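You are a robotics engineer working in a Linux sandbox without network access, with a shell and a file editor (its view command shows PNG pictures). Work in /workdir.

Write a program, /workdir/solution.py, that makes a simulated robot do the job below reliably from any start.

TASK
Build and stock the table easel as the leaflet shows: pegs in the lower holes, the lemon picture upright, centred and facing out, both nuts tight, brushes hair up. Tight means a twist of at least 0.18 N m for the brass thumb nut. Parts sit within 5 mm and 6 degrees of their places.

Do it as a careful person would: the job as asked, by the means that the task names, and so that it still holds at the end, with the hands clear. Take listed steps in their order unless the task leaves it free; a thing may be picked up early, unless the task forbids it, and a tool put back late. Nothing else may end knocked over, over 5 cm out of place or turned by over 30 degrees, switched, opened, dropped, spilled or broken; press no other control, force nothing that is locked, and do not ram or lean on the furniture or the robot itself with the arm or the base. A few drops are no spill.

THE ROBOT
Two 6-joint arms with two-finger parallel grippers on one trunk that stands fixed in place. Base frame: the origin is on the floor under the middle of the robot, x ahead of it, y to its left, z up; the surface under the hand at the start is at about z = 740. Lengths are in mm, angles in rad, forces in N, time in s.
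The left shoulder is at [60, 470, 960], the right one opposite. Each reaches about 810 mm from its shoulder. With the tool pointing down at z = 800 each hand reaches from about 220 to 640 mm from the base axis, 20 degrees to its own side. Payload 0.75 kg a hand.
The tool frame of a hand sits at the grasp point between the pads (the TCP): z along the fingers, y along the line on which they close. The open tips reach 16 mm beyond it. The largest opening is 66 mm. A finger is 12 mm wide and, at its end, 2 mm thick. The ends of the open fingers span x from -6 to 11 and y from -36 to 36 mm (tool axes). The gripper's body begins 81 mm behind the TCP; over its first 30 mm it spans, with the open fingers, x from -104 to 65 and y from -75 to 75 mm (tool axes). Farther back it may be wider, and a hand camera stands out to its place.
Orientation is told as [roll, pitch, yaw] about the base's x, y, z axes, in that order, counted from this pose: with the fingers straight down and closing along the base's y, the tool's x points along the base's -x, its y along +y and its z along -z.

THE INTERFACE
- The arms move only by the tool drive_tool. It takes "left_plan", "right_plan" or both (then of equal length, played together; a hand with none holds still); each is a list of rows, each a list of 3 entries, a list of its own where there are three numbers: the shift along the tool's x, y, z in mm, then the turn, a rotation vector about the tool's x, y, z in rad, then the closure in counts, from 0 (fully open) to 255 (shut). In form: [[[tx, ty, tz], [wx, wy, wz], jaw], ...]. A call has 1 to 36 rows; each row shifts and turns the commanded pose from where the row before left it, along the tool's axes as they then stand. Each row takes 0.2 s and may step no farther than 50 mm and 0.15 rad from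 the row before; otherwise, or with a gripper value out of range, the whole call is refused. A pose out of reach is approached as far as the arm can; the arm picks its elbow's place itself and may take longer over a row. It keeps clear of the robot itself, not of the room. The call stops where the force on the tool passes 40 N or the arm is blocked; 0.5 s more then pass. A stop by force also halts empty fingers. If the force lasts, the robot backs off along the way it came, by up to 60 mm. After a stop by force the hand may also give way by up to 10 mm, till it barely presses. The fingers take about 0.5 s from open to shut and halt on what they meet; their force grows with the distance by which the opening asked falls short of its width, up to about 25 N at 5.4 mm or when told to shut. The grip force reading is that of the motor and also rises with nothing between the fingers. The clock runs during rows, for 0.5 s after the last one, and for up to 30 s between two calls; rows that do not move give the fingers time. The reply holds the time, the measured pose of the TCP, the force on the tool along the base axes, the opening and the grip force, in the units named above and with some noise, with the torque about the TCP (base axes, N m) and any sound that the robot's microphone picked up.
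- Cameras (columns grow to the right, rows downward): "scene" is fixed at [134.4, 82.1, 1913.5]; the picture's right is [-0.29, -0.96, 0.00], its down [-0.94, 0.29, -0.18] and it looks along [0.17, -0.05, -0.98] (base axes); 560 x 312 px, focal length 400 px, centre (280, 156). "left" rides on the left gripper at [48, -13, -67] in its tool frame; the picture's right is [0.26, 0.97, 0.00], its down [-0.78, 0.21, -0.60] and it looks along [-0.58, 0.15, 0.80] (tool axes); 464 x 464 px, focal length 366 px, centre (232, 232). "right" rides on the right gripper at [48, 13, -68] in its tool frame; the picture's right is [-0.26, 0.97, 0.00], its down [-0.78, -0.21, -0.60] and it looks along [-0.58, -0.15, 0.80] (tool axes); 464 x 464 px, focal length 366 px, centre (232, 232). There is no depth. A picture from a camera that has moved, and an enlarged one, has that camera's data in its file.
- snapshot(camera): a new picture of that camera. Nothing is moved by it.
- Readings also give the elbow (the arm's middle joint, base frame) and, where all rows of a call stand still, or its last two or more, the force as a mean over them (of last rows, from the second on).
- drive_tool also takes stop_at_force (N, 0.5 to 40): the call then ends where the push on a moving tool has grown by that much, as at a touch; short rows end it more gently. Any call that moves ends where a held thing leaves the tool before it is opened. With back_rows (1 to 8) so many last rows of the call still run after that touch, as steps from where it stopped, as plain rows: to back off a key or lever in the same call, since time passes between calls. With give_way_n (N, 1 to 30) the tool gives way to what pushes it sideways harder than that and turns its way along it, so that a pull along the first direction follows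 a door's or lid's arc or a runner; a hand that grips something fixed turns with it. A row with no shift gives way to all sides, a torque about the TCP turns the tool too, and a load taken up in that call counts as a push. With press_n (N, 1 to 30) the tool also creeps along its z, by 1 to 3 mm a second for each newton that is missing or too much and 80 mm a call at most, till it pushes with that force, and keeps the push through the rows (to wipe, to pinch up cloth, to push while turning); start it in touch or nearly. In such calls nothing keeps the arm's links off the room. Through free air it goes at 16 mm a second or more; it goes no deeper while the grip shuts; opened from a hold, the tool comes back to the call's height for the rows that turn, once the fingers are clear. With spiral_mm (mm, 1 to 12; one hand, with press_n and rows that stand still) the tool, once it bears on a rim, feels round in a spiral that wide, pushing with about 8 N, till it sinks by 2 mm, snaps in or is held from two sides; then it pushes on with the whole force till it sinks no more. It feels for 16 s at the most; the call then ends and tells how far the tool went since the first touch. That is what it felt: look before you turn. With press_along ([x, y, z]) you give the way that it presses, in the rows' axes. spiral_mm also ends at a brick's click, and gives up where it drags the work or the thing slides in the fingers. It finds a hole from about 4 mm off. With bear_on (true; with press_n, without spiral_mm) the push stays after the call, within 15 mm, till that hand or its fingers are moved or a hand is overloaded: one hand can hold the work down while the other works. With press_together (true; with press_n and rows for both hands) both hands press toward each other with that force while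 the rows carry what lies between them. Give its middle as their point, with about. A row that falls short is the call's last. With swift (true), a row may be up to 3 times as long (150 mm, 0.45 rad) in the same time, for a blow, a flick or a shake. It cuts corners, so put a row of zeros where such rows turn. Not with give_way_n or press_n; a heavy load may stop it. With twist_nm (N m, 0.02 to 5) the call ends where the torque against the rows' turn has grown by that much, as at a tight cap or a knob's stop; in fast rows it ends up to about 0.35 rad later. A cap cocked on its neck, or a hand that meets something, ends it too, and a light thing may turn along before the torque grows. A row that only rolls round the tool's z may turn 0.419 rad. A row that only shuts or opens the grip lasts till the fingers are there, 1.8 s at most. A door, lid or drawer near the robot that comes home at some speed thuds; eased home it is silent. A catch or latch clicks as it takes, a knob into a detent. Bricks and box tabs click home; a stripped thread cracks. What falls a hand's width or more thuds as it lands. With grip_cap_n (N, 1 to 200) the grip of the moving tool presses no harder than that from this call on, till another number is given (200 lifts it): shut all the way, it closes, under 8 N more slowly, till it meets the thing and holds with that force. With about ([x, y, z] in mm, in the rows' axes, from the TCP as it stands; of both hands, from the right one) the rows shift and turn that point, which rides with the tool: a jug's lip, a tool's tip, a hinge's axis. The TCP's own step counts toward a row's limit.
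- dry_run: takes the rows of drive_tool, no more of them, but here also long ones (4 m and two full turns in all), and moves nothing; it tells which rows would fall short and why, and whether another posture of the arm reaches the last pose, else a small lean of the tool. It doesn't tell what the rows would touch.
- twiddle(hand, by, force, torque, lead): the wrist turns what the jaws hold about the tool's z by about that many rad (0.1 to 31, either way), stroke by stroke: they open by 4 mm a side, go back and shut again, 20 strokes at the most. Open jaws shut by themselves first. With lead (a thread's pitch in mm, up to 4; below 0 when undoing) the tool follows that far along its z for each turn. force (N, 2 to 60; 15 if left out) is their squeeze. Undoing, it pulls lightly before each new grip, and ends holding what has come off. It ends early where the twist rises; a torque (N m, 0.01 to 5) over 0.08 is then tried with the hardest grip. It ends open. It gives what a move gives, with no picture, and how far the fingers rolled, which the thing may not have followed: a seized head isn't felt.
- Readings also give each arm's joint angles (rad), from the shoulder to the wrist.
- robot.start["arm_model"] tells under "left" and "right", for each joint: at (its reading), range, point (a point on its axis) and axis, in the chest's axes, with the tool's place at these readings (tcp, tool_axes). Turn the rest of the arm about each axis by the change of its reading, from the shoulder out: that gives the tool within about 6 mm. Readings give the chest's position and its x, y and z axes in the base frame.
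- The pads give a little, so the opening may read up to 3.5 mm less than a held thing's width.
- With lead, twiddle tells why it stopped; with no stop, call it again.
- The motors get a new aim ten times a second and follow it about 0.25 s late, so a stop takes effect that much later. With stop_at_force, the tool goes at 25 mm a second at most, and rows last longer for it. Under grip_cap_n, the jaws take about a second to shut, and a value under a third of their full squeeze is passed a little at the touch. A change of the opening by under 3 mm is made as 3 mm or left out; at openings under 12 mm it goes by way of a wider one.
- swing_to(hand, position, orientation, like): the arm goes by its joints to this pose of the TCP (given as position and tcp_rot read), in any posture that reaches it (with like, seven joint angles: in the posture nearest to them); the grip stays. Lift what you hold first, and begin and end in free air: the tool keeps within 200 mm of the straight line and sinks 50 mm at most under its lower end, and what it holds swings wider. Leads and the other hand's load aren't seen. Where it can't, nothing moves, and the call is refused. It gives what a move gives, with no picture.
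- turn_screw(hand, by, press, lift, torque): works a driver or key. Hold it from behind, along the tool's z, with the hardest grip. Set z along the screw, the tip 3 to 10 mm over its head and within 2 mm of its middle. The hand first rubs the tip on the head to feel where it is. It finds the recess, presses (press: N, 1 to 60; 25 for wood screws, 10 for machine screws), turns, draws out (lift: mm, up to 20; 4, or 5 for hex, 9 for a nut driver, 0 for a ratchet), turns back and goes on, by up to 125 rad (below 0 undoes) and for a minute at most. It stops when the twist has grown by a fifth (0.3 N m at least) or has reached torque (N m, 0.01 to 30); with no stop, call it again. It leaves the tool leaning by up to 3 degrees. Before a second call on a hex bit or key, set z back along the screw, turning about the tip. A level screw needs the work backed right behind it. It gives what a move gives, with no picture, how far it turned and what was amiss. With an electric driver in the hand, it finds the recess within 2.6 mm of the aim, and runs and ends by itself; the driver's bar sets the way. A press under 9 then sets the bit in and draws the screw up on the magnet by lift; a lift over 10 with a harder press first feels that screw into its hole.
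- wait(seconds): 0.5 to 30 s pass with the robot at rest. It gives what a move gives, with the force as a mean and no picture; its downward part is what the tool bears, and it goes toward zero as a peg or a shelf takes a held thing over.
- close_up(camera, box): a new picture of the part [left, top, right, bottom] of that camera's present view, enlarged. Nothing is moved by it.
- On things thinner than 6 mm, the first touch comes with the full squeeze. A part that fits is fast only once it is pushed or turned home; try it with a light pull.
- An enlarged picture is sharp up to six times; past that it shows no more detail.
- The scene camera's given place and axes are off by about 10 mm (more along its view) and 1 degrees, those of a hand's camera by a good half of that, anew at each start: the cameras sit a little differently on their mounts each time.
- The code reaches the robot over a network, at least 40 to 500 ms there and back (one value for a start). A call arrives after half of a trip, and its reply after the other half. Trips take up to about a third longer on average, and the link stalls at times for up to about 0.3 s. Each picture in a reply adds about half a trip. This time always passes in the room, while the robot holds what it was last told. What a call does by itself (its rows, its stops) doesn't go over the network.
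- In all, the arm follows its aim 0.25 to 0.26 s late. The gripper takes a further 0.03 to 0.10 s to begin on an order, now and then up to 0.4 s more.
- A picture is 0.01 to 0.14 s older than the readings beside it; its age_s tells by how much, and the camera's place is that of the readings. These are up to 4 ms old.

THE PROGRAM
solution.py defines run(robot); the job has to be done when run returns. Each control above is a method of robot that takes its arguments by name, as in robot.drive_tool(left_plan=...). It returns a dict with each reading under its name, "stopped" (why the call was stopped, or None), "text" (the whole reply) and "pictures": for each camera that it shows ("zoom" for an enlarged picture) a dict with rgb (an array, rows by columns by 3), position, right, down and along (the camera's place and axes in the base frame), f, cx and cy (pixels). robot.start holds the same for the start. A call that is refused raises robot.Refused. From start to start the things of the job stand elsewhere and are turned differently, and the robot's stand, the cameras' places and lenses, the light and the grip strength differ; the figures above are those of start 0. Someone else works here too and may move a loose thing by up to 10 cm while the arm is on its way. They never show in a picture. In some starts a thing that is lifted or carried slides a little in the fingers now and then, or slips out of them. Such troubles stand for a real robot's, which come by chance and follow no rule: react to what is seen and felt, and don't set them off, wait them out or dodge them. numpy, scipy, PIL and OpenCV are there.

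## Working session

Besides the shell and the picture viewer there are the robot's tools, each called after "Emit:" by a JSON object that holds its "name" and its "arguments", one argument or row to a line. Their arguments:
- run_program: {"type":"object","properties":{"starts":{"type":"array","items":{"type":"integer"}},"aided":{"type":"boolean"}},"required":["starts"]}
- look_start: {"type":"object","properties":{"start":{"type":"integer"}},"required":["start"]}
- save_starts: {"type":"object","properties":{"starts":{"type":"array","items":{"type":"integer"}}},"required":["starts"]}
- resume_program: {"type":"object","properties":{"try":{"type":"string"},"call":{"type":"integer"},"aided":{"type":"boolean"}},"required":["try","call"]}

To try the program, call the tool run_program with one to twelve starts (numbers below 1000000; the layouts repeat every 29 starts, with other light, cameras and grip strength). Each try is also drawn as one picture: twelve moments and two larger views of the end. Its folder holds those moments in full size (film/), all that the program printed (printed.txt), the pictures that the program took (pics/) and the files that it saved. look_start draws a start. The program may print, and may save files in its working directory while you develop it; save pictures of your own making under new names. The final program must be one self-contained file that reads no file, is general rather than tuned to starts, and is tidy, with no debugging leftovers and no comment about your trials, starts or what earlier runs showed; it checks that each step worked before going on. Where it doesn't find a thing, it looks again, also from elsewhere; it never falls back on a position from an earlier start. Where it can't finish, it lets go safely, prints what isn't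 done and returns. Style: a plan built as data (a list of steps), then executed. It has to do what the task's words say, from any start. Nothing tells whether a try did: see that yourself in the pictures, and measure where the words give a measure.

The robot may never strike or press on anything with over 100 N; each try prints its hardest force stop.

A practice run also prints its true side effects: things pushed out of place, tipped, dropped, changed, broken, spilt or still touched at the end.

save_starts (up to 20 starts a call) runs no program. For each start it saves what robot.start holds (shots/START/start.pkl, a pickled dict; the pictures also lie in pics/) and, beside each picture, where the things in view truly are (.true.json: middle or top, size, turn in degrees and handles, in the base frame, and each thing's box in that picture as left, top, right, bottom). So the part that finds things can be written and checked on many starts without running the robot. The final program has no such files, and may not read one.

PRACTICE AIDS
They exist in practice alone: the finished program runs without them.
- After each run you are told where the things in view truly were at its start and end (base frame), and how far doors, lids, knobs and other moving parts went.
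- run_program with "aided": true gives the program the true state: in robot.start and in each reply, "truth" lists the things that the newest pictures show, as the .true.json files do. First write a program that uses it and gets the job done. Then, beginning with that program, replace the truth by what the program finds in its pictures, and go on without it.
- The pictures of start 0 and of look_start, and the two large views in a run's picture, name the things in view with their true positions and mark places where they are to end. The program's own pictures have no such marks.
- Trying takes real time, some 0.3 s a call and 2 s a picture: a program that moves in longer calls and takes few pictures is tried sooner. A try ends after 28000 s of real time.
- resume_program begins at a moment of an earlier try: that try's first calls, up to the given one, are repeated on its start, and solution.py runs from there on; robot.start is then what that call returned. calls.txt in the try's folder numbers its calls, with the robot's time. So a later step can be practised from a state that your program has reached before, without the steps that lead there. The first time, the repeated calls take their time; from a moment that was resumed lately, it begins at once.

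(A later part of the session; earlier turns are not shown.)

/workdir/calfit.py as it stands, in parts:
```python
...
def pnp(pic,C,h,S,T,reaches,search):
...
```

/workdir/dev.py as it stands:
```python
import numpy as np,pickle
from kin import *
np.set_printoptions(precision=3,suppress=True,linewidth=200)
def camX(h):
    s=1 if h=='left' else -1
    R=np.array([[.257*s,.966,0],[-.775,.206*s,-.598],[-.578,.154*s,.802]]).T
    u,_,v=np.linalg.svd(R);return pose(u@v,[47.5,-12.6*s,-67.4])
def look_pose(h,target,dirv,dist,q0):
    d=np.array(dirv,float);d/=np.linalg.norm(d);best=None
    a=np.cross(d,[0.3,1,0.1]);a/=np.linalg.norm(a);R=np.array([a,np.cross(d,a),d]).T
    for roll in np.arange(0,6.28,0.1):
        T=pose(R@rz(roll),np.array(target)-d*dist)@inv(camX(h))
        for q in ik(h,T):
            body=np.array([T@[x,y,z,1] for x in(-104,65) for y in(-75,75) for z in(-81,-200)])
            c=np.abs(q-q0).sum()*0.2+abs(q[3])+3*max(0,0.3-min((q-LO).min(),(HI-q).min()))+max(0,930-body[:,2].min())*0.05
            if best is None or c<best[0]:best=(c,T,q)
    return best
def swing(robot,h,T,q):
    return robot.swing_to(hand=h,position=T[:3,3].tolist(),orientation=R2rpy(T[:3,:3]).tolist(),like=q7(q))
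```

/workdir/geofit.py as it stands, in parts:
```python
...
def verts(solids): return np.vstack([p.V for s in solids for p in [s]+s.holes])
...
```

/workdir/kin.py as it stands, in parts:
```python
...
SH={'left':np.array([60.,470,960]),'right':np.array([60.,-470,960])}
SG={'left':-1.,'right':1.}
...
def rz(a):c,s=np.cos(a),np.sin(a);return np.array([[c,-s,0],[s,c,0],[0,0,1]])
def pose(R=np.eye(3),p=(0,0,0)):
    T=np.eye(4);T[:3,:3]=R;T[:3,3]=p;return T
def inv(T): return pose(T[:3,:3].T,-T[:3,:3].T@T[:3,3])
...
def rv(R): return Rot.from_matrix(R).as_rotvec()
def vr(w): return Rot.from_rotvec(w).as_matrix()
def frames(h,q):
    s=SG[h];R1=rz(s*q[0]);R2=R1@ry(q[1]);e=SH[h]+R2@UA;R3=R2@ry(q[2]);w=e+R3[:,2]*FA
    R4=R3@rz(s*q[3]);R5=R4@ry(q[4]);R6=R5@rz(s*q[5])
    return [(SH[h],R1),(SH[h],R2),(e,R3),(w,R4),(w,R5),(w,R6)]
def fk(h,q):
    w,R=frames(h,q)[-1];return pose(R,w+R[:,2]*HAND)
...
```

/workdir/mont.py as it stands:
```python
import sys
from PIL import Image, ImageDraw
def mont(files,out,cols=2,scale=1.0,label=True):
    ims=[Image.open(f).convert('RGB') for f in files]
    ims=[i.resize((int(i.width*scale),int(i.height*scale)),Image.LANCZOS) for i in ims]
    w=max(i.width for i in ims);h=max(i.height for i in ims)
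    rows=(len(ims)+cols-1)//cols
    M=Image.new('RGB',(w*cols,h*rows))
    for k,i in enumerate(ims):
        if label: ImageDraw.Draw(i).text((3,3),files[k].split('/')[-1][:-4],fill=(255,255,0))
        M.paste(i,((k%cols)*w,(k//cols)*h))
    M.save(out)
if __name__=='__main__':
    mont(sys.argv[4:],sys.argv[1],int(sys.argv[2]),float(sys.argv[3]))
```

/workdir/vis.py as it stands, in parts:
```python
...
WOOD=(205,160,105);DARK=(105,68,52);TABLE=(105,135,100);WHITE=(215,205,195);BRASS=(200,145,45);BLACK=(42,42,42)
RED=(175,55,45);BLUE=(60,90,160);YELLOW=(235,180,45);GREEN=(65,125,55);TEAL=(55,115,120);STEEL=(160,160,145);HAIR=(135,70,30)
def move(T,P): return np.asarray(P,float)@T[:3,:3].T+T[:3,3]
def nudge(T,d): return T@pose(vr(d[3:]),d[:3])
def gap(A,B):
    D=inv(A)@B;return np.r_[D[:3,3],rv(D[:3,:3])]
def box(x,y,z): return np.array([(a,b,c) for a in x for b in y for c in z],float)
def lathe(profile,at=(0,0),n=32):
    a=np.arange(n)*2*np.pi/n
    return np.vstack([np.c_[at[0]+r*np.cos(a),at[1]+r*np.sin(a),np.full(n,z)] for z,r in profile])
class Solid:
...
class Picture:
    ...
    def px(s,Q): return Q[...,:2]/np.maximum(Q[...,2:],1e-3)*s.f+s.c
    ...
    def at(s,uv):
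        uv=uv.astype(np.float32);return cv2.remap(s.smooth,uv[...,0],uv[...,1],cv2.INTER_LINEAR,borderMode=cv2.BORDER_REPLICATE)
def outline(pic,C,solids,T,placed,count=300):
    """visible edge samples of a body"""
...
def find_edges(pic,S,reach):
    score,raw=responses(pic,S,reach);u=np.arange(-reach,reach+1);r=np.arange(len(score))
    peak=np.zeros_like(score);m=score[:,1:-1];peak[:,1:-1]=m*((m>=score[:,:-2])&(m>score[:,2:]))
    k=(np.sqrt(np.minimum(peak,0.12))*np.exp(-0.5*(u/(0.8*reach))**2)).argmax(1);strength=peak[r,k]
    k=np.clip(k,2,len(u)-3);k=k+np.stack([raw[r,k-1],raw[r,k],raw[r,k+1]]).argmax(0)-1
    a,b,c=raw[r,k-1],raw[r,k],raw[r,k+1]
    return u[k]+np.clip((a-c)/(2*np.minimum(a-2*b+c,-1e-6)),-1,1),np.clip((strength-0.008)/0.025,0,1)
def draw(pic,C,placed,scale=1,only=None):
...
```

View /workdir/v/a.png

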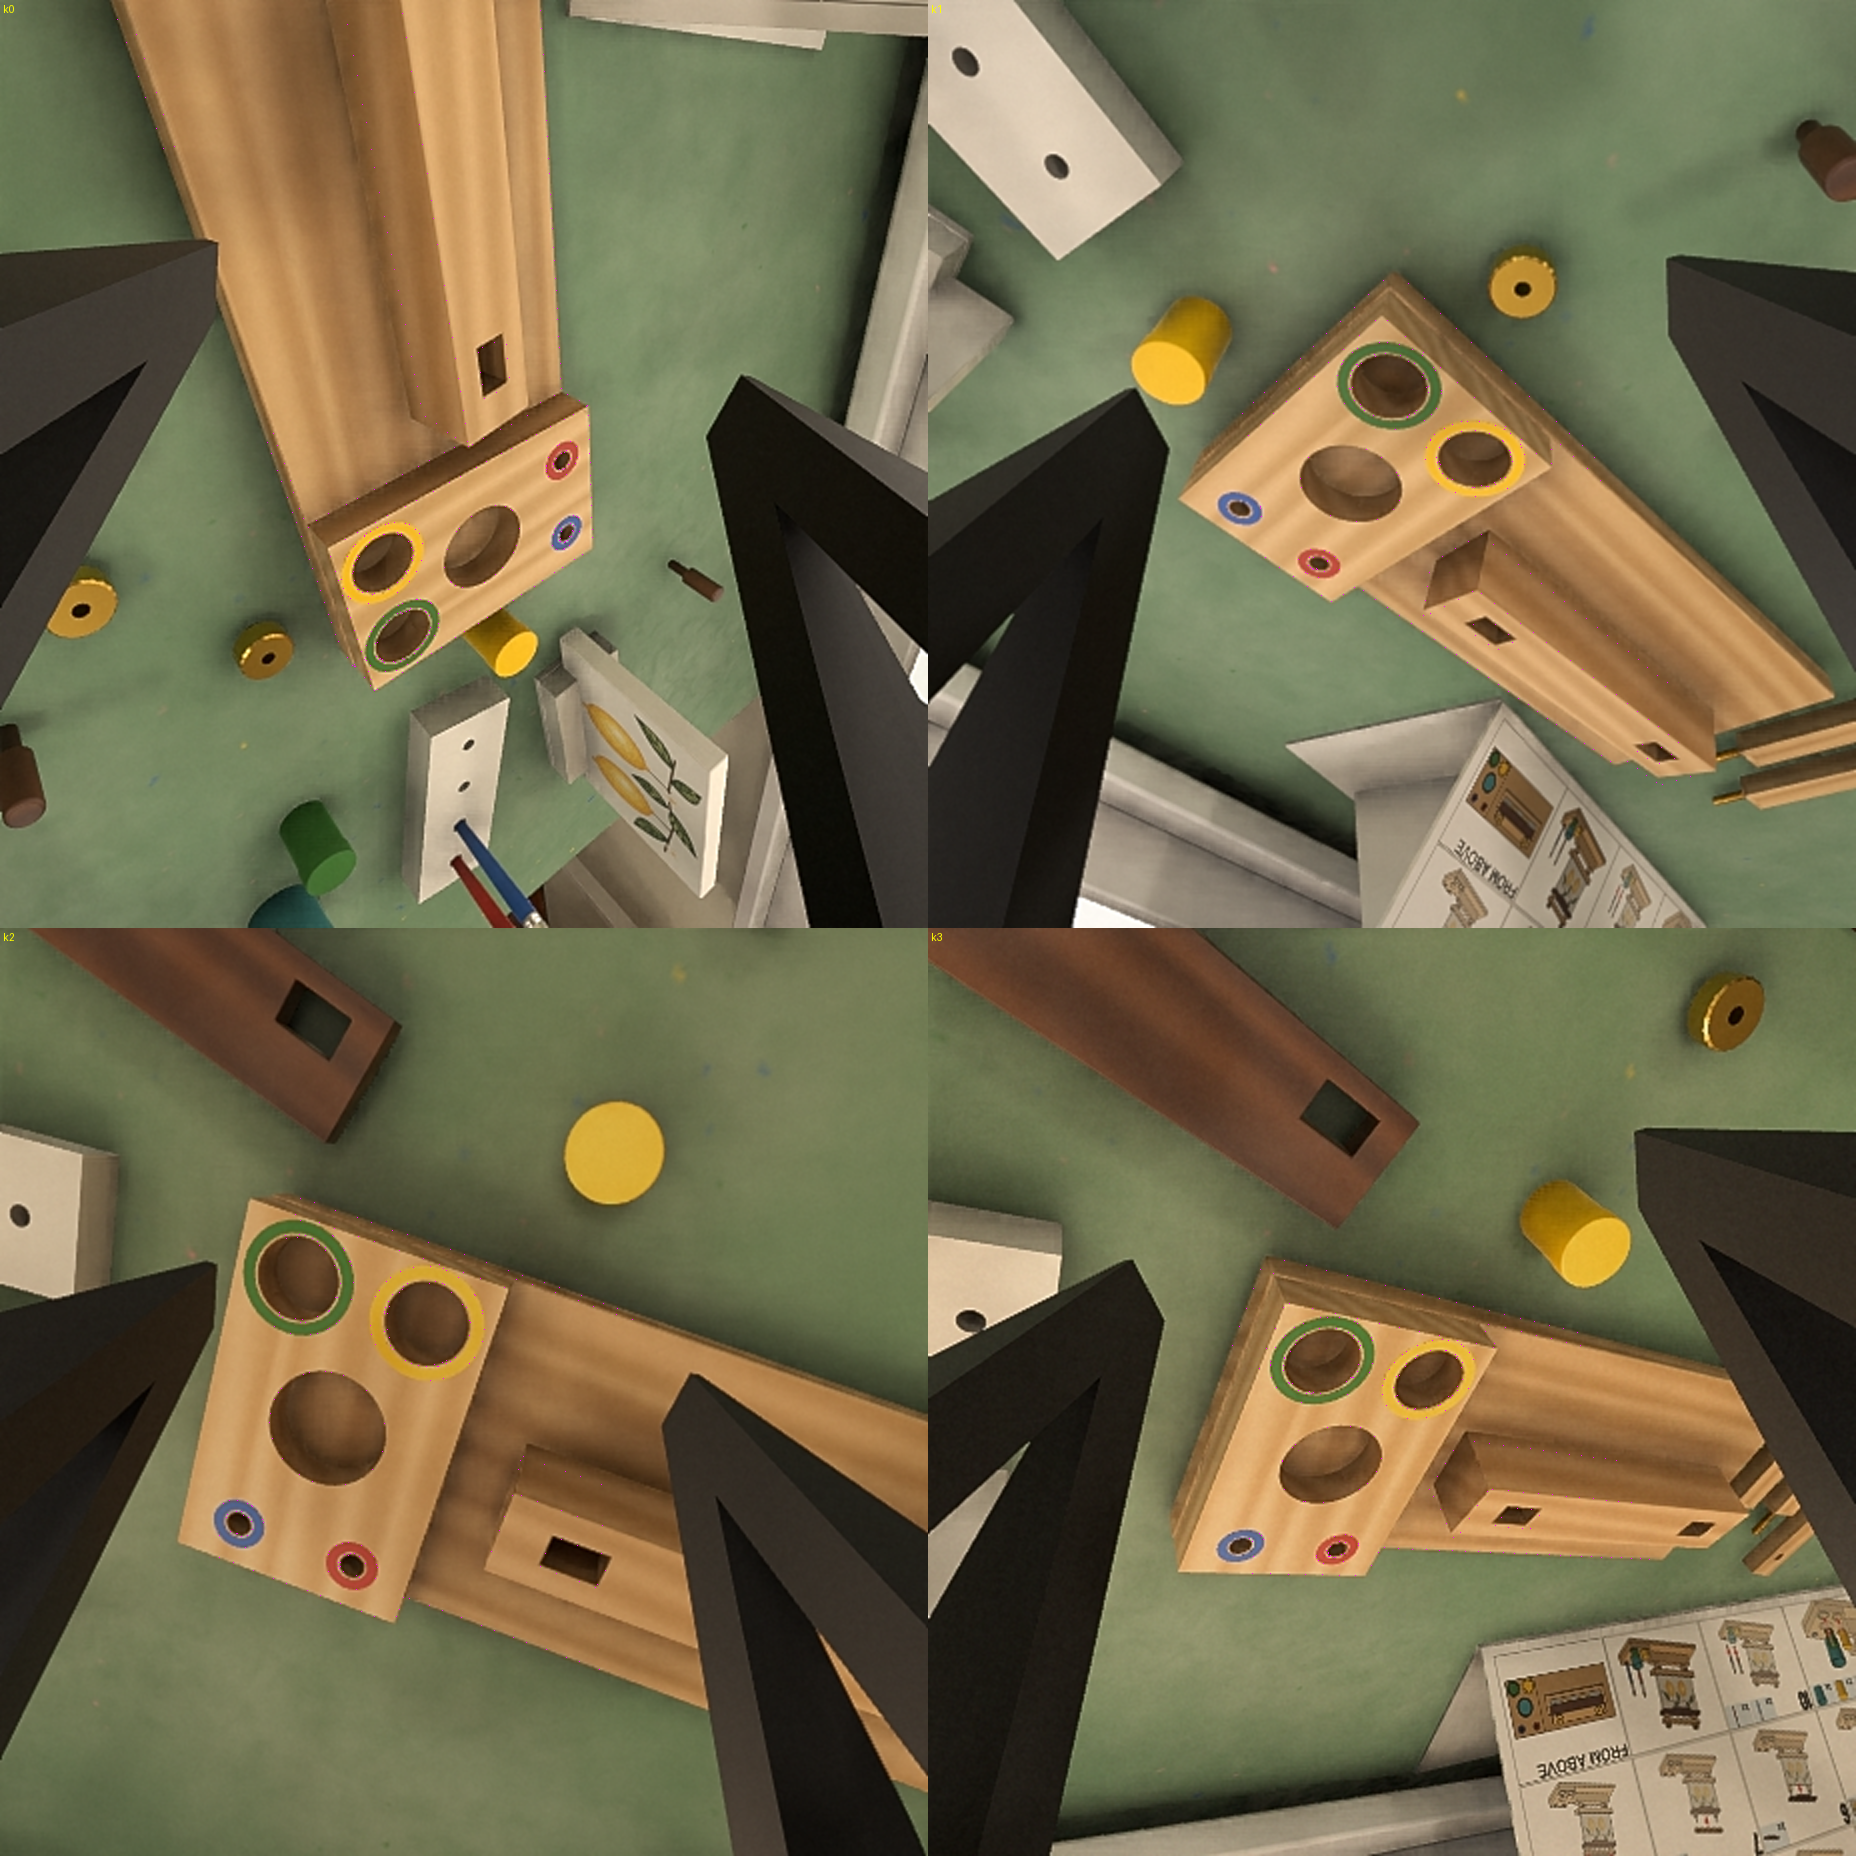

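```bash
cd /workdir; cat > parts.py <<'E'
from vis import *
SOCKETS=[(10,120),(10,-20)];FEET,PLATE,TRAY,BAR=4,18,38,54
WELLS={'yellow':(-52,-100),'green':(-52,-150),'cup':(1,-125),'red':(55,-100),'blue':(55,-150)}
def base_solids():
    radius={'yellow':15.7,'green':15.7,'cup':23.6,'red':5.3,'blue':5.3}
    S=[Solid(box((-75,75),(-175,175),(FEET,PLATE)),WOOD),
       Solid(box((-8,28),(-50,150),(PLATE,BAR)),WOOD,[box((x-7.1,x+7.1),(y-11.3,y+11.3),(PLATE,BAR)) for x,y in SOCKETS]),
       Solid(box((-74.4,74.4),(-174.3,-75.7),(PLATE,TRAY)),WOOD,[lathe([(PLATE+1,radius[k]),(TRAY,radius[k])],at) for k,at in WELLS.items()])]
    for k,r,c in(('yellow',21.2,YELLOW),('green',21.2,GREEN),('red',10.9,RED),('blue',10.9,BLUE)):
        S.append(Solid(lathe([(TRAY,r),(TRAY+.1,r)],WELLS[k]),c))
    return S
E
cat > calfit3.py <<'E'
from calfit import *
from parts import base_solids
data=pickle.load(open('caldata.pkl','rb'));S=base_solids()
for D in data:
    run,h,q,e,pic,C,sc,T=D;D[5:7]=pnp(pic,pose(np.eye(3),(0,0,3))@C,h,S,T,[5,4,3,3,3],0)
print(np.percentile([D[6] for D in data],[0,10,50,90]))
pickle.dump([(D[0],D[1],D[2],D[3],D[5],D[6]) for D in data],open('calposes.pkl','wb'))
E
OMP_NUM_THREADS=1 python3 calfit3.py
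cat > errfit.py <<'E'
import pickle
from vis import *
from dev import camX
from scipy.optimize import least_squares
np.set_printoptions(precision=2,suppress=True,linewidth=220)
data=pickle.load(open('calposes.pkl','rb'))
def axes(h,q):
    F=frames(h,q);s=SG[h];return np.array([f[0] for f in F]),np.array([F[0][1][:,2]*s,F[1][1][:,1],F[2][1][:,1],F[3][1][:,2]*s,F[4][1][:,1],F[5][1][:,2]*s]),F
def grav(h,q,com=(0,0,90)):
    P,A,F=axes(h,q);m=[(0.8,F[1][0]+F[1][1]@[20,0,200],1),(0.7,F[2][0]+F[2][1]@[0,0,160],2),(0.9,F[5][0]+F[5][1]@np.array(com),5)]
    return np.array([sum(A[j]@np.cross(c-P[j],[0,0,-9.8e-3*mm]) for mm,c,k in m if k>=j) for j in range(6)])
def run(V,h,feat,label,show=False):
    Fs=[feat(q,e) for q,e,C in V];k=Fs[0].shape[0]
    def g(p): return np.array([gap(fk(h,q+(p[9:].reshape(k,6)*F).sum(0))@pose(vr(p[3:6]),p[:3]),pose(rz(p[8]),[p[6],p[7],0])@C@inv(camX(h))) for (q,e,C),F in zip(V,Fs)])
    f=lambda p:np.r_[(g(p)*[1,1,1,300,300,300]).ravel(),p[:3]/10,p[3:6]*30,p[6:8]/.5,p[8]*300,p[9:]*5]
    p=least_squares(f,np.zeros(9+6*k),loss='soft_l1',f_scale=1).x;r=g(p)
    print(f'  {label:14s} rms pos',np.sqrt((r[:,:3]**2).mean(0)),'deg',np.degrees(np.sqrt((r[:,3:]**2).mean(0))))
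    if show:print(p[:3],np.degrees(p[3:6]),p[6:8]);print(np.degrees(p[9:].reshape(k,6)))
    return p,r
if __name__=='__main__':
  for rn,h in [('008_start1','left'),('008_start4','left'),('008_start1','right')]:
    V=[(q,e,C) for r,hh,q,e,C,sc in data if r==rn and hh==h and sc>.7];print(rn,h,len(V));one=np.ones(6)
    run(V,h,lambda q,e:np.array([one]),'offset',True)
    run(V,h,lambda q,e:np.array([one,grav(h,q)]),'+grav',True)
    run(V,h,lambda q,e:np.array([one,np.tanh(grav(h,q)/.05)]),'+sign grav')
    run(V,h,lambda q,e:np.array([one,np.tanh((e['cmd']-q)/.003)]),'+dir')
    run(V,h,lambda q,e:np.array([one,q]),'+gain')
    run(V,h,lambda q,e:np.array([one,np.sin(q),np.cos(q)]),'+sincos')
    run(V,h,lambda q,e:np.array([one,grav(h,q),np.tanh(grav(h,q)/.05),np.tanh((e['cmd']-q)/.003),np.sin(q),np.cos(q)]),'all',True)
E
OMP_NUM_THREADS=1 timeout 500 python3 errfit.py
```

```text
[0.706 0.76  0.854 0.948]
008_start1 left 45
  offset         rms pos [0.61 0.91 0.69] deg [0.2  0.18 0.12]
[-1.97 -1.22 -0.49] [ 0.56 -0.32 -0.05] [ 0.08 -2.38]
[[-1.36 -0.4   0.45  5.22 -1.51  1.75]]
  +grav          rms pos [0.63 0.88 0.71] deg [0.2  0.17 0.12]
[-2.02 -1.23 -0.45] [ 0.56 -0.33 -0.05] [ 0.08 -2.38]
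[[-1.37 -0.61  0.49  5.22 -1.51  1.76]
 [ 0.    0.02  0.   -0.08  0.02  0.  ]]
  +sign grav     rms pos [0.6  0.9  0.68] deg [0.2  0.18 0.12]
  +dir           rms pos [0.62 0.9  0.67] deg [0.2  0.18 0.12]
  +gain          rms pos [0.59 0.87 0.68] deg [0.19 0.18 0.12]
  +sincos        rms pos [0.59 0.86 0.68] deg [0.19 0.18 0.11]
  all            rms pos [0.6  0.86 0.67] deg [0.19 0.17 0.12]
[-2.65 -1.12  0.84] [ 0.57 -0.37 -0.05] [ 0.08 -1.99]
[[-1.39  0.06  0.36  5.21 -1.49  1.73]
 [-0.   -0.01 -0.03 -0.07  0.41  0.  ]
 [-0.    0.06  0.36  0.02 -0.08  0.  ]
 [ 0.01  0.95  0.06  0.01 -0.02  0.01]
 [ 0.19  0.35  0.01  0.01  0.19  0.09]
 [-0.21  0.14 -0.01  0.01 -0.07 -0.02]]
008_start4 left 45
  offset         rms pos [0.91 0.96 0.71] deg [0.21 0.2  0.15]
[11.04 -0.94 -2.5 ] [ 0.16 -0.38  0.06] [-0.22 -0.63]
[[-1.42 -0.51  0.52  2.03  1.15 -2.05]]
  +grav          rms pos [0.92 0.94 0.7 ] deg [0.2  0.2  0.14]
[10.98 -0.91 -2.35] [ 0.18 -0.37  0.06] [-0.22 -0.53]
[[-1.44 -0.8   1.15  2.01  1.14 -2.03]
 [ 0.    0.03 -0.14  0.1   0.15  0.  ]]
  +sign grav     rms pos [0.91 0.96 0.71] deg [0.21 0.2  0.15]
  +dir           rms pos [0.91 0.96 0.71] deg [0.21 0.2  0.14]
  +gain          rms pos [0.91 0.96 0.69] deg [0.2  0.21 0.14]
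  +sincos        rms pos [0.88 0.93 0.71] deg [0.19 0.21 0.13]
  all            rms pos [0.89 0.93 0.71] deg [0.18 0.2  0.12]
[10.81 -0.88 -1.64] [ 0.19 -0.37  0.06] [-0.19 -0.22]
[[-1.3  -0.36  0.71  2.01  1.12 -2.03]
 [-0.   -0.05 -0.05  0.21  0.21 -0.  ]
 [-0.   -0.36  0.71 -0.01 -0.03  0.  ]
 [ 0.01  0.88 -0.    0.03 -0.01  0.07]
 [-0.01  0.81 -0.52 -0.03  0.05 -0.03]
 [-0.26  0.94 -0.03 -0.    0.03  0.01]]
008_start1 right 25
  offset         rms pos [0.39 0.57 0.65] deg [0.12 0.15 0.09]
[-0.81 -1.48  2.92] [-0.01 -0.13  0.06] [-0.19  0.24]
[[-0.48 -0.28  0.46 -0.51  0.92  2.34]]
  +grav          rms pos [0.36 0.53 0.6 ] deg [0.13 0.14 0.09]
[-0.89 -1.56  2.78] [ 0.   -0.15  0.06] [-0.19  0.27]
[[-0.46 -0.07  1.12 -0.5   0.93  2.32]
 [-0.   -0.02 -0.2  -0.03  0.09  0.  ]]
  +sign grav     rms pos [0.38 0.56 0.64] deg [0.12 0.15 0.09]
  +dir           rms pos [0.37 0.53 0.62] deg [0.12 0.15 0.09]
  +gain          rms pos [0.35 0.5  0.62] deg [0.13 0.14 0.09]
  +sincos        rms pos [0.36 0.49 0.63] deg [0.13 0.14 0.08]
  all            rms pos [0.39 0.43 0.57] deg [0.13 0.13 0.08]
[-1.07 -1.69  3.23] [ 0.02 -0.15  0.06] [-0.2   0.29]
[[-0.62  0.56  0.4  -0.5   0.97  2.34]
 [-0.   -0.02 -0.12 -0.07  0.38  0.  ]
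 [-0.    0.56  0.4   0.03 -0.06  0.  ]
 [ 0.04  1.02  0.03  0.03 -0.    0.  ]
 [ 0.15  0.16  0.09 -0.01  0.07  0.02]
 [ 0.1  -0.29 -0.21  0.   -0.16 -0.03]]
```

```bash
cd /workdir; python3 - <<'E'
import pickle,numpy as np,cv2
from PIL import Image
_,_,fing,_=pickle.load(open('runs/008_start1/cal.pkl','rb'))
ims=[]
for k in (0,2,3,6,8,10):
    im=fing[k][2]['rgb'].astype(float)/255;im=(im**0.55*255).astype(np.uint8);im=cv2.resize(im,None,fx=1.3,fy=1.3,interpolation=cv2.INTER_CUBIC);ims.append(im)
Image.fromarray(np.vstack([np.hstack(ims[:3]),np.hstack(ims[3:])])).save('v/a.png')
E
ls runs/008_start0/pics | tail -4; python3 mont.py v/b.png 1 2 $(ls runs/008_start0/pics/*right.png | tail -1)
```

```text
275_right.json
275_right.png
277_right.json
277_right.png
```

View /workdir/v/a.png

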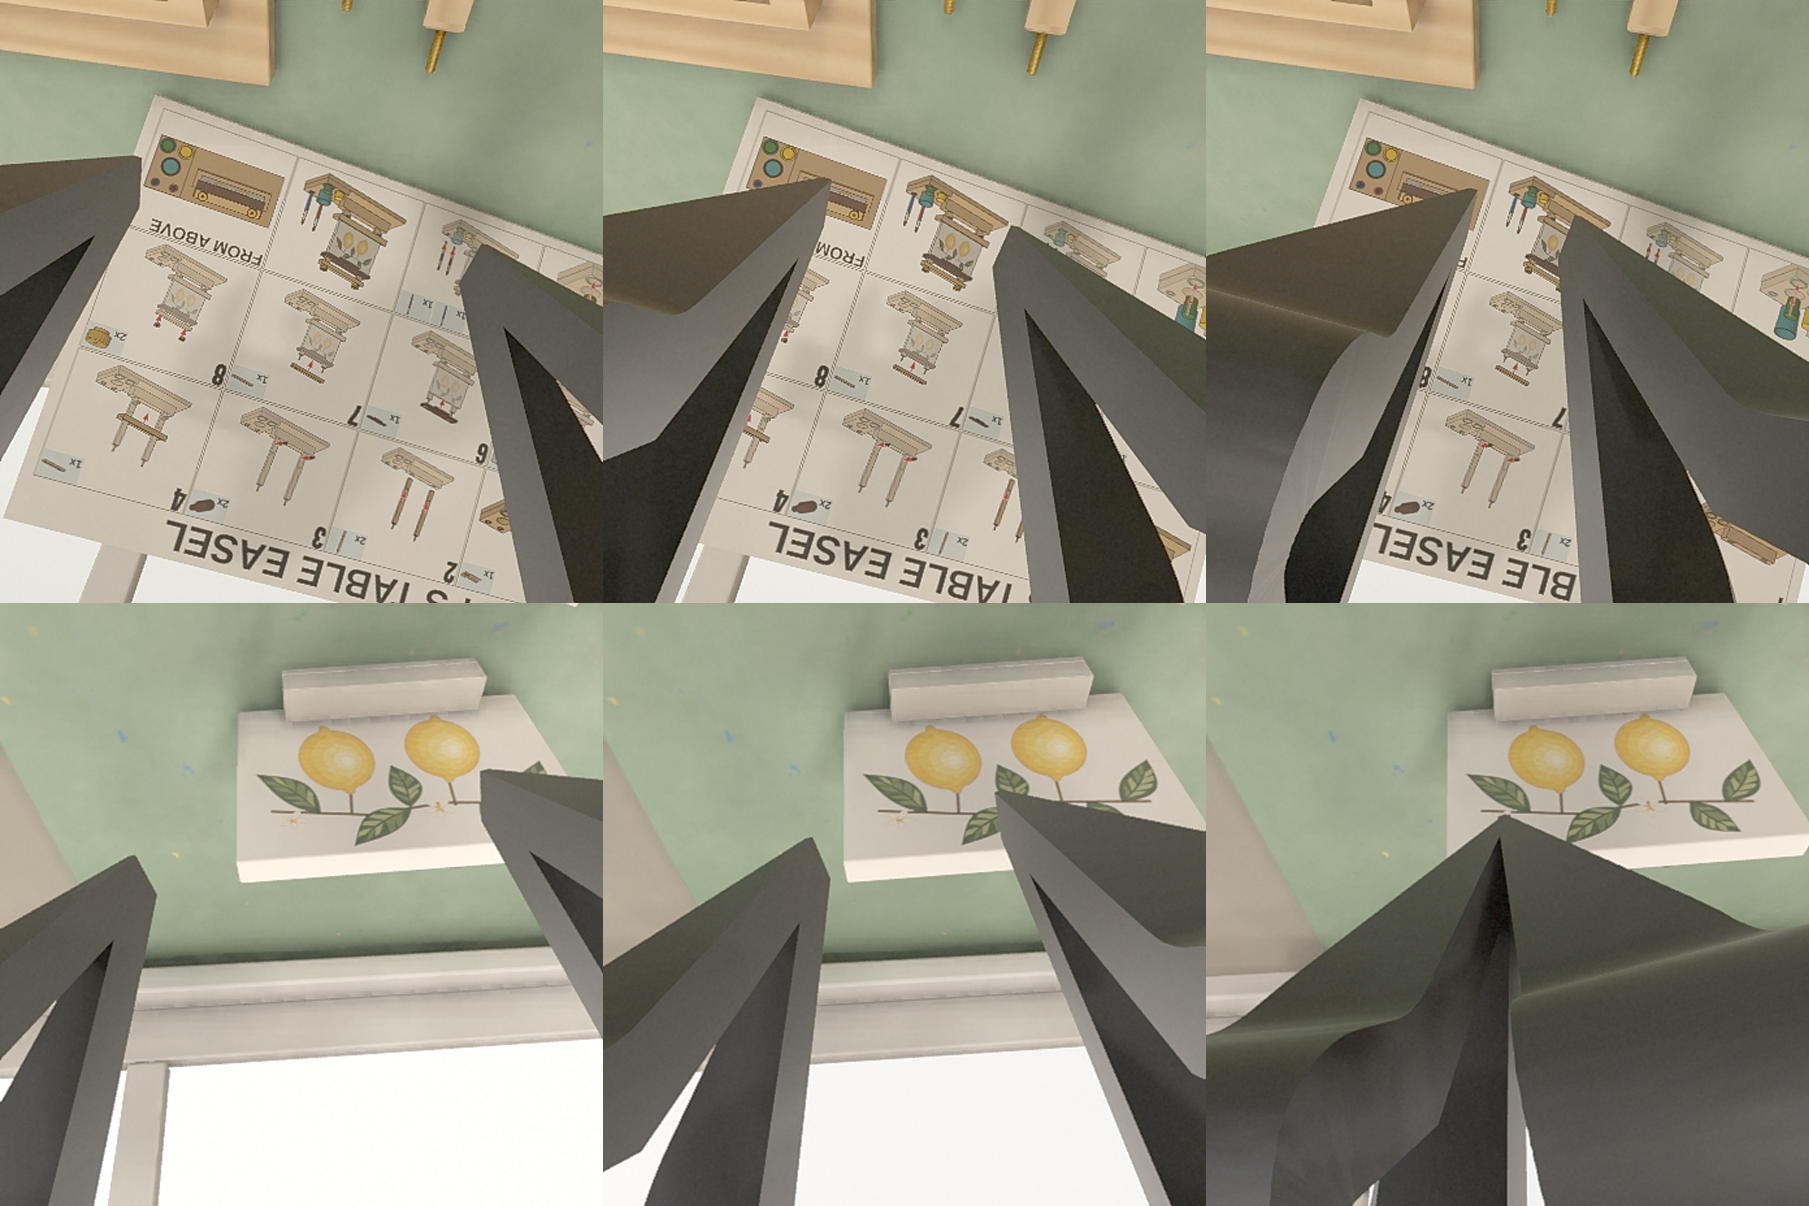

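```bash
cd /workdir; cat > fric.py <<'E'
from errfit import *
np.set_printoptions(precision=4,suppress=True,linewidth=220)
for rn,h in [('008_start1','left'),('008_start4','left'),('008_start1','right'),('008_start4','right')]:
    V=[(q,e) for r,hh,q,e,C,sc in data if r==rn and hh==h];print(rn,h)
    rows=[]
    for (q0,e0),(q,e) in zip(V,V[1:]):
        P,A,F=axes(h,q);p=fk(h,q)[:3,3];tau=np.array([A[j]@(np.cross((p-P[j])/1000,e['F'])+e['M']) for j in range(6)])
        rows.append((e['cmd']-q,np.sign(e['cmd']-e0['cmd']),grav(h,q),tau,np.abs(e['cmd']-e0['cmd'])))
    lag,sg,g,tau,mv=map(np.array,zip(*rows))
    for j in range(6):
        m=mv[:,j]>.05;A=np.c_[np.ones(len(sg)),sg[:,j],g[:,j],sg[:,j]*np.abs(g[:,j])][m]
        if j in(0,5):A=A[:,:2]
        c=np.linalg.lstsq(A,lag[m,j],rcond=None)[0];k=np.linalg.lstsq(np.c_[lag[:,j],np.ones(len(sg))],tau[:,j],rcond=None)[0]
        print(j,'lag fit',c,'res',round((lag[m,j]-A@c).std(),4),'mean +/-',lag[m&(sg[:,j]>0),j].mean().round(4),lag[m&(sg[:,j]<0),j].mean().round(4),'g',g[:,j].min().round(1),g[:,j].max().round(1),'K',k.round(1),'res',(tau[:,j]-k[0]*lag[:,j]-k[1]).std().round(2))
E
python3 fric.py
cat > fingfit.py <<'E'
import pickle
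from vis import *
from dev import camX
from geofit import verts
from PIL import Image
np.set_printoptions(precision=2,suppress=True,linewidth=220)
F=dict(xa=-6,xb=6,za=16,zb=16,t=2,xa2=-24,xb2=24,xb3=24,t3=15,y2=0,y0=0)
def finger(g,w):
    g=type('g',(),g);P=np.array([[g.xa,g.y0,g.za],[g.xb,g.y0,g.zb],[g.xa+.5,g.t,g.za],[g.xb,g.t,g.zb],[g.xa2,g.y2,-30],[g.xb2,g.y2,-30],[g.xa2+8,g.t3-4,-30],[g.xb3,g.t3,-30]])+[0,w/2,0]
    out=[Solid(P*[1,s,1]) for s in(1,-1)]
    for s in out:
        s.sharp[:]=False;k=(s.V[s.E][:,:,2]>-29).any(1);s.E,s.n0,s.n1,s.sharp=s.E[k],s.n0[k],s.n1[k],s.sharp[k]
    return out
def coarse(pic,X,S):
    O=outline(pic,X,S,np.eye(4),[(S,np.eye(4))],100);sg=np.where(np.isnan(O['sides'][0,:,0]),-1,1)[:,None]
    g=np.arange(-16,17,2.);D=np.array([(a,b,c) for a in g for b in g for c in g]);uv=pic.px(move(inv(X),O['P'])[None]-D[:,None])
    L=lambda p:np.log(pic.at(p).mean(-1)+12)
    sc=np.clip(L(uv+sg*O['n']*6)-L(uv-sg*O['n']*6),-.5,.5).mean(1);return nudge(X,np.r_[D[sc.argmax()],0,0,0])
cams=[]
for run in('008_start1','008_start4'):
    _,log,fing,_=pickle.load(open(f'runs/{run}/cal.pkl','rb'))
    for h in SH:
        V=[(w,Picture(p)) for hh,w,p in fing if hh==h and w>30][:3]+[(66,Picture(l[3])) for l in log if l[0]==h][:4]
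        cams.append([h,V,coarse(V[0][1],camX(h),finger(F,66))])
names=[k for k in F if k not in('za','y0')];ng=len(names);I=np.eye(4)
for it,reach in enumerate([16,14,12,10,8,8,6,6,5,4,4,3,3,3]):
    N=6*len(cams)+ng;H=np.zeros((N,N));b=np.zeros(N);R=[]
    for i,(h,V,X) in enumerate(cams):
        for w,pic in V:
            S=finger(F,w);dV=np.array([(verts(finger({**F,k:F[k]+.02},w))-verts(S))/.02 for k in names])
            O=outline(pic,X,S,I,[(S,I)],150);O['step']=np.where(np.isnan(O['sides'][0,:,:1]),-1,1)*np.array([1.,0,0]);r,wt=find_edges(pic,O,reach)
            Q=move(inv(X),O['P']);gq=np.c_[O['n'],-(O['n']*Q[:,:2]).sum(1)/Q[:,2]]*pic.f/Q[:,2:];J=np.zeros((len(r),N));J[:,6*i:6*i+6]=-np.c_[gq,np.cross(Q,gq)]
            dP=dV[:,O['ID'][:,0]]*(1-O['fr'])[None,:,None]+dV[:,O['ID'][:,1]]*O['fr'][None,:,None];J[:,-ng:]=(dP*(gq@X[:3,:3].T)[None]).sum(2).T
            wt=wt/(1+(r/(reach/4))**2)**2/(reach/4)**2/10;H+=J.T@(J*wt[:,None]);b+=J.T@(wt*r);R+=list(np.abs(r))
        pr=np.array([1/7**2]*3+[1/.008**2]*3);H[6*i:6*i+6,6*i:6*i+6]+=np.diag(pr);b[6*i:6*i+6]+=pr*gap(X,camX(h))
    H[-ng:,-ng:]+=np.eye(ng)/4;d=np.linalg.solve(H,b)
    for i,c in enumerate(cams):c[2]=nudge(c[2],d[6*i:6*i+6])
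    for k,x in zip(names,d[-ng:]):F[k]+=x
print(np.median(R),np.mean(np.array(R)<1),{k:round(v,2) for k,v in F.items()})
for h,V,X in cams:D=X@inv(camX(h));print(h,D[:3,3],np.degrees(rv(D[:3,:3])))
ims=[draw(c[1][k][1],c[2],[(finger(F,c[1][k][0]),I)]) for c in cams for k in(0,2)]
Image.fromarray(np.vstack([np.hstack(ims[:4]),np.hstack(ims[4:])])).save('v/a.png')
E
python3 fingfit.py
```

```text
008_start1 left
0 lag fit [-0.0003  0.0027] res 0.0023 mean +/- 0.0024 -0.003 g 0.0 0.0 K [-27.9   0.1] res 0.6
1 lag fit [ 0.0035  0.0072 -0.0032  0.0007] res 0.0016 mean +/- -0.0101 -0.0285 g 2.8 9.8 K [-4.3  0.2] res 0.57
2 lag fit [ 0.0033  0.0065 -0.0033 -0.0001] res 0.0034 mean +/- -0.0028 -0.0154 g 3.4 4.1 K [-189.    -1.5] res 0.82
3 lag fit [ 0.0004  0.0002 -0.0077  0.002 ] res 0.0035 mean +/- 0.0009 -0.0011 g -0.5 0.7 K [-8.6  0. ] res 0.13
4 lag fit [-0.0002  0.0013 -0.0039 -0.0024] res 0.0034 mean +/- 0.0004 -0.0016 g -0.4 0.6 K [80.4  0.3] res 1.19
5 lag fit [0.0011 0.0035] res 0.0042 mean +/- 0.0046 -0.0024 g -0.0 0.0 K [-6.8  0. ] res 0.03
008_start4 left
0 lag fit [-0.0008  0.0044] res 0.0019 mean +/- 0.0036 -0.0053 g 0.0 0.0 K [-52.4  -0.1] res 0.6
1 lag fit [ 0.0005  0.0066 -0.0028  0.0007] res 0.0021 mean +/- -0.0099 -0.0287 g 3.7 9.5 K [5.2 0.4] res 0.54
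2 lag fit [-0.0155  0.0225  0.0017 -0.0045] res 0.0032 mean +/- -0.0037 -0.0151 g 3.3 4.2 K [-180.4   -1.7] res 0.99
3 lag fit [ 0.0017  0.0023 -0.0104 -0.0015] res 0.0034 mean +/- 0.0028 -0.0009 g -0.5 0.7 K [0.4 0. ] res 0.17
4 lag fit [ 0.0001  0.001  -0.0045  0.0042] res 0.0028 mean +/- 0.0018 -0.0018 g -0.4 0.5 K [81.6  0.2] res 1.22
5 lag fit [-0.0006  0.0048] res 0.0041 mean +/- 0.0042 -0.0054 g -0.0 0.0 K [-6.6 -0. ] res 0.04
008_start1 right
0 lag fit [-0.0007  0.0033] res 0.0018 mean +/- 0.0026 -0.004 g 0.0 0.0 K [-74.8  -0. ] res 0.53
1 lag fit [-0.0137  0.0141 -0.0006 -0.0007] res 0.0054 mean +/- -0.0098 -0.0271 g 4.8 9.2 K [7.1 0.4] res 0.57
2 lag fit [-0.0189 -0.0102  0.0024  0.0047] res 0.0052 mean +/- -0.0026 -0.0177 g 3.4 4.2 K [-172.4   -1.6] res 0.71
3 lag fit [-0.0006 -0.0013 -0.0084  0.0111] res 0.0042 mean +/- 0.0004 -0.0018 g -0.4 0.4 K [-6.6 -0. ] res 0.15
4 lag fit [ 0.0007  0.0028 -0.0128 -0.0067] res 0.0038 mean +/- 0.0013 -0.0028 g -0.2 0.5 K [65.8 -0. ] res 1.22
5 lag fit [0.0024 0.0056] res 0.0041 mean +/- 0.0081 -0.0032 g -0.0 0.0 K [-5.4  0. ] res 0.05
008_start4 right
0 lag fit [-0.0004  0.0047] res 0.0015 mean +/- 0.0044 -0.0051 g 0.0 0.0 K [-38.8  -0. ] res 0.7
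1 lag fit [ 0.0103  0.0165 -0.004  -0.0005] res 0.0041 mean +/- -0.0119 -0.031 g 5.9 9.6 K [23.3  0.8] res 0.63
2 lag fit [-0.0062  0.0189 -0.001  -0.003 ] res 0.0041 mean +/- -0.0032 -0.0174 g 3.5 4.2 K [-152.8   -1.5] res 1.33
3 lag fit [ 0.0008  0.0016 -0.0111  0.003 ] res 0.0036 mean +/- 0.0021 -0.0017 g -0.5 0.6 K [0.6 0. ] res 0.16
4 lag fit [ 0.0005  0.0029 -0.0027 -0.003 ] res 0.0041 mean +/- 0.0027 -0.0016 g -0.5 0.5 K [3.2 0.2] res 1.54
5 lag fit [0.0012 0.004 ] res 0.0052 mean +/- 0.0053 -0.0028 g -0.0 0.0 K [-5.2  0. ] res 0.03
1.0 0.49836436839456466 {'xa': np.float64(-5.36), 'xb': np.float64(11.83), 'za': 16, 'zb': np.float64(13.96), 't': np.float64(0.55), 'xa2': np.float64(-19.8), 'xb2': np.float64(27.27), 'xb3': np.float64(21.29), 't3': np.float64(20.33), 'y2': np.float64(3.11), 'y0': 0}
left [-8.59 -0.82 -9.19] [ 0.81  0.24 -0.11]
right [ 1.04 -3.97  5.45] [-0.12  0.02 -0.03]
left [ 7.19  0.57 12.46] [-0.13 -0.26  0.  ]
right [-4.2  -6.52  4.12] [-0.1   0.03 -0.08]
```

View /workdir/v/a.png

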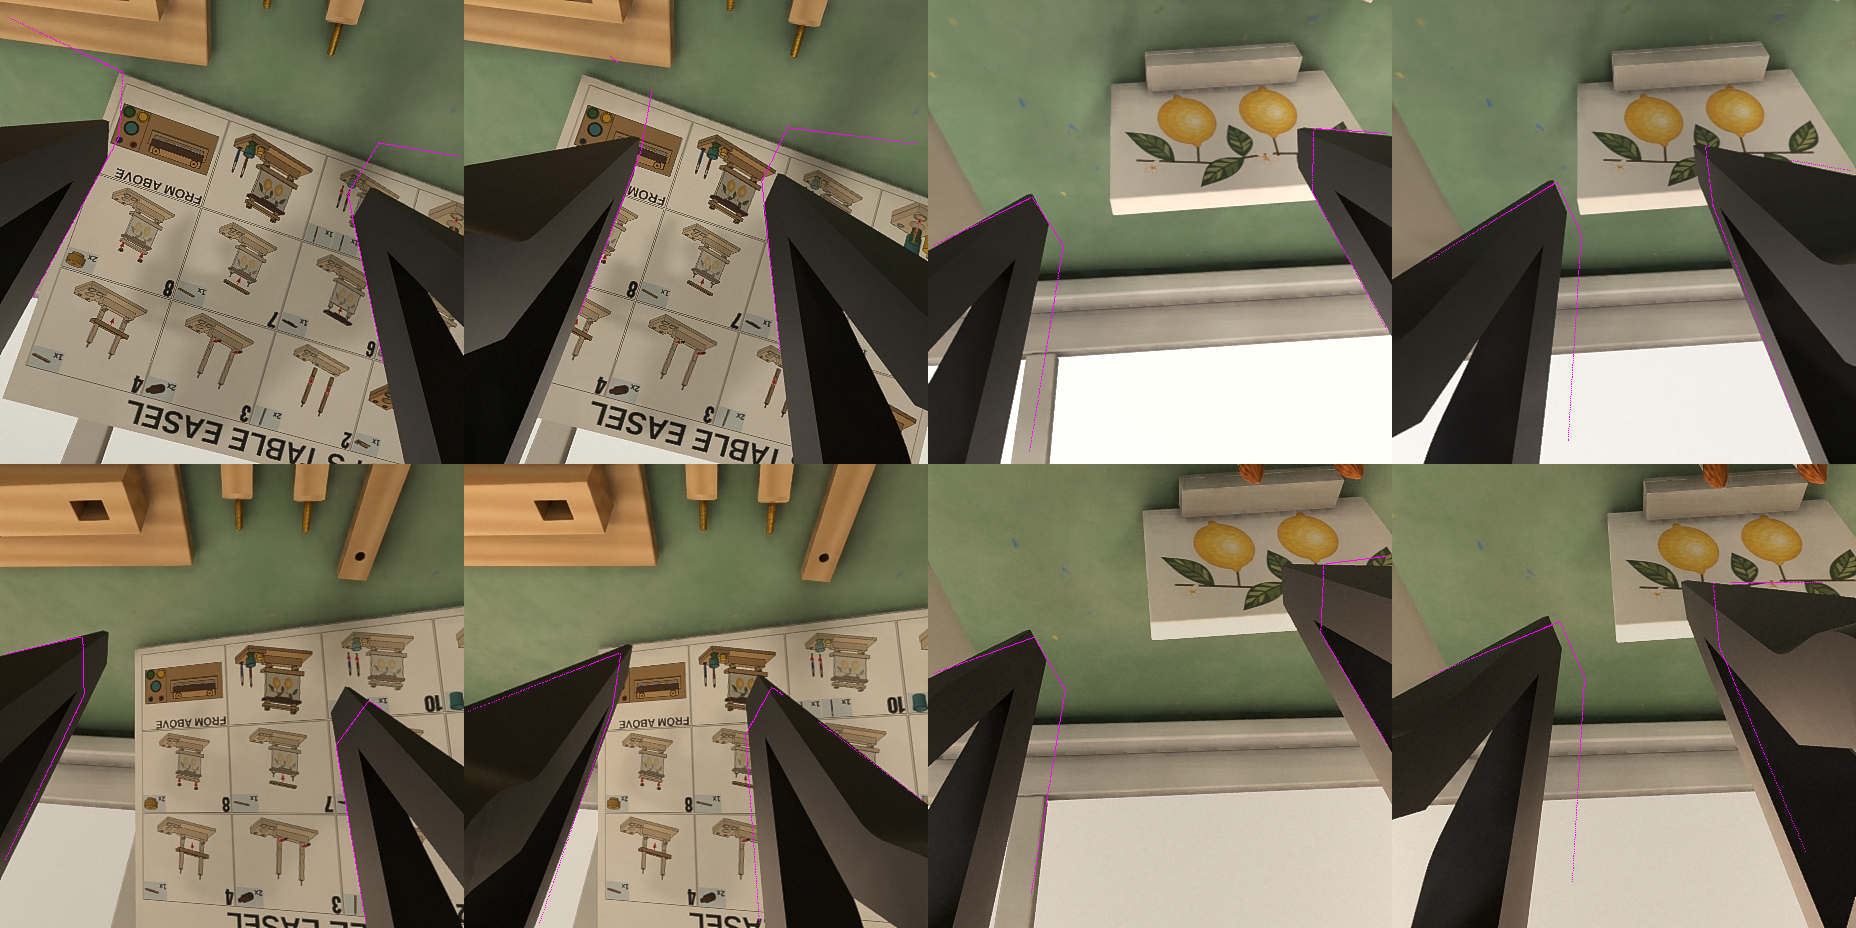

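```bash
cd /workdir; python3 - <<'E'
from vis import *
from dev import camX
np.set_printoptions(precision=1,suppress=True)
def bp(X,u,v,y):
    d=X[:3,:3]@np.array([(u/1.3-232)/366,(v/1.3-232)/366,1]);return X[:3,3]+d*(y-X[1,3])/d[1]
X=pose(vr(np.radians([.56,-.32,0])),[-1.97,-1.22,-.49])@camX('left')
for y,pts in((-33,[(141,158),(139,207),(95,235),(0,456),(0,221)]),(33,[(481,244),(461,283),(505,328),(530,603),(603,375)]),(17.5,[(406,226),(390,262),(421,308),(431,603),(603,425)])):print(y,[bp(X,*p,y) for p in pts])
X=pose(vr(np.radians([0,-.13,0])),[-.81,-1.48,2.92])@camX('right')
for y,pts in((-33,[(135,252),(157,292),(113,338),(89,603),(0,375)]),(33,[(481,169),(482,215),(530,247),(603,433)])):print(y,[bp(X,*p,y) for p in pts])
E
```

```text
-33 [array([ 10.5, -33. ,  11.7]), array([  0.6, -33. ,  12.5]), array([  7.6, -33. , -10.2]), array([ -3.7, -33. , -37.9]), array([ 21.6, -33. , -32.4])]
33 [array([ 8.6, 33. , 15.7]), array([-0.7, 33. , 15. ]), array([ 4.3, 33. , -5.4]), array([-12.9,  33. , -41.4]), array([ 14.5,  33. , -26.1])]
17.5 [array([ 7.8, 17.5, 17.1]), array([-0.9, 17.5, 17.1]), array([ 4.5, 17.5, -5.5]), array([-10.6,  17.5, -43.9]), array([ 22.5,  17.5, -43.2])]
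-33 [array([  8.5, -33. ,  16.5]), array([ -1.5, -33. ,  16.5]), array([  4. , -33. ,  -4.1]), array([-12. , -33. , -38.5]), array([ 17.2, -33. , -25.2])]
33 [array([ 9.2, 33. , 14.6]), array([-0.1, 33. , 15.2]), array([ 6.6, 33. , -7.4]), array([ -5.3,  33. , -29.8])]
```

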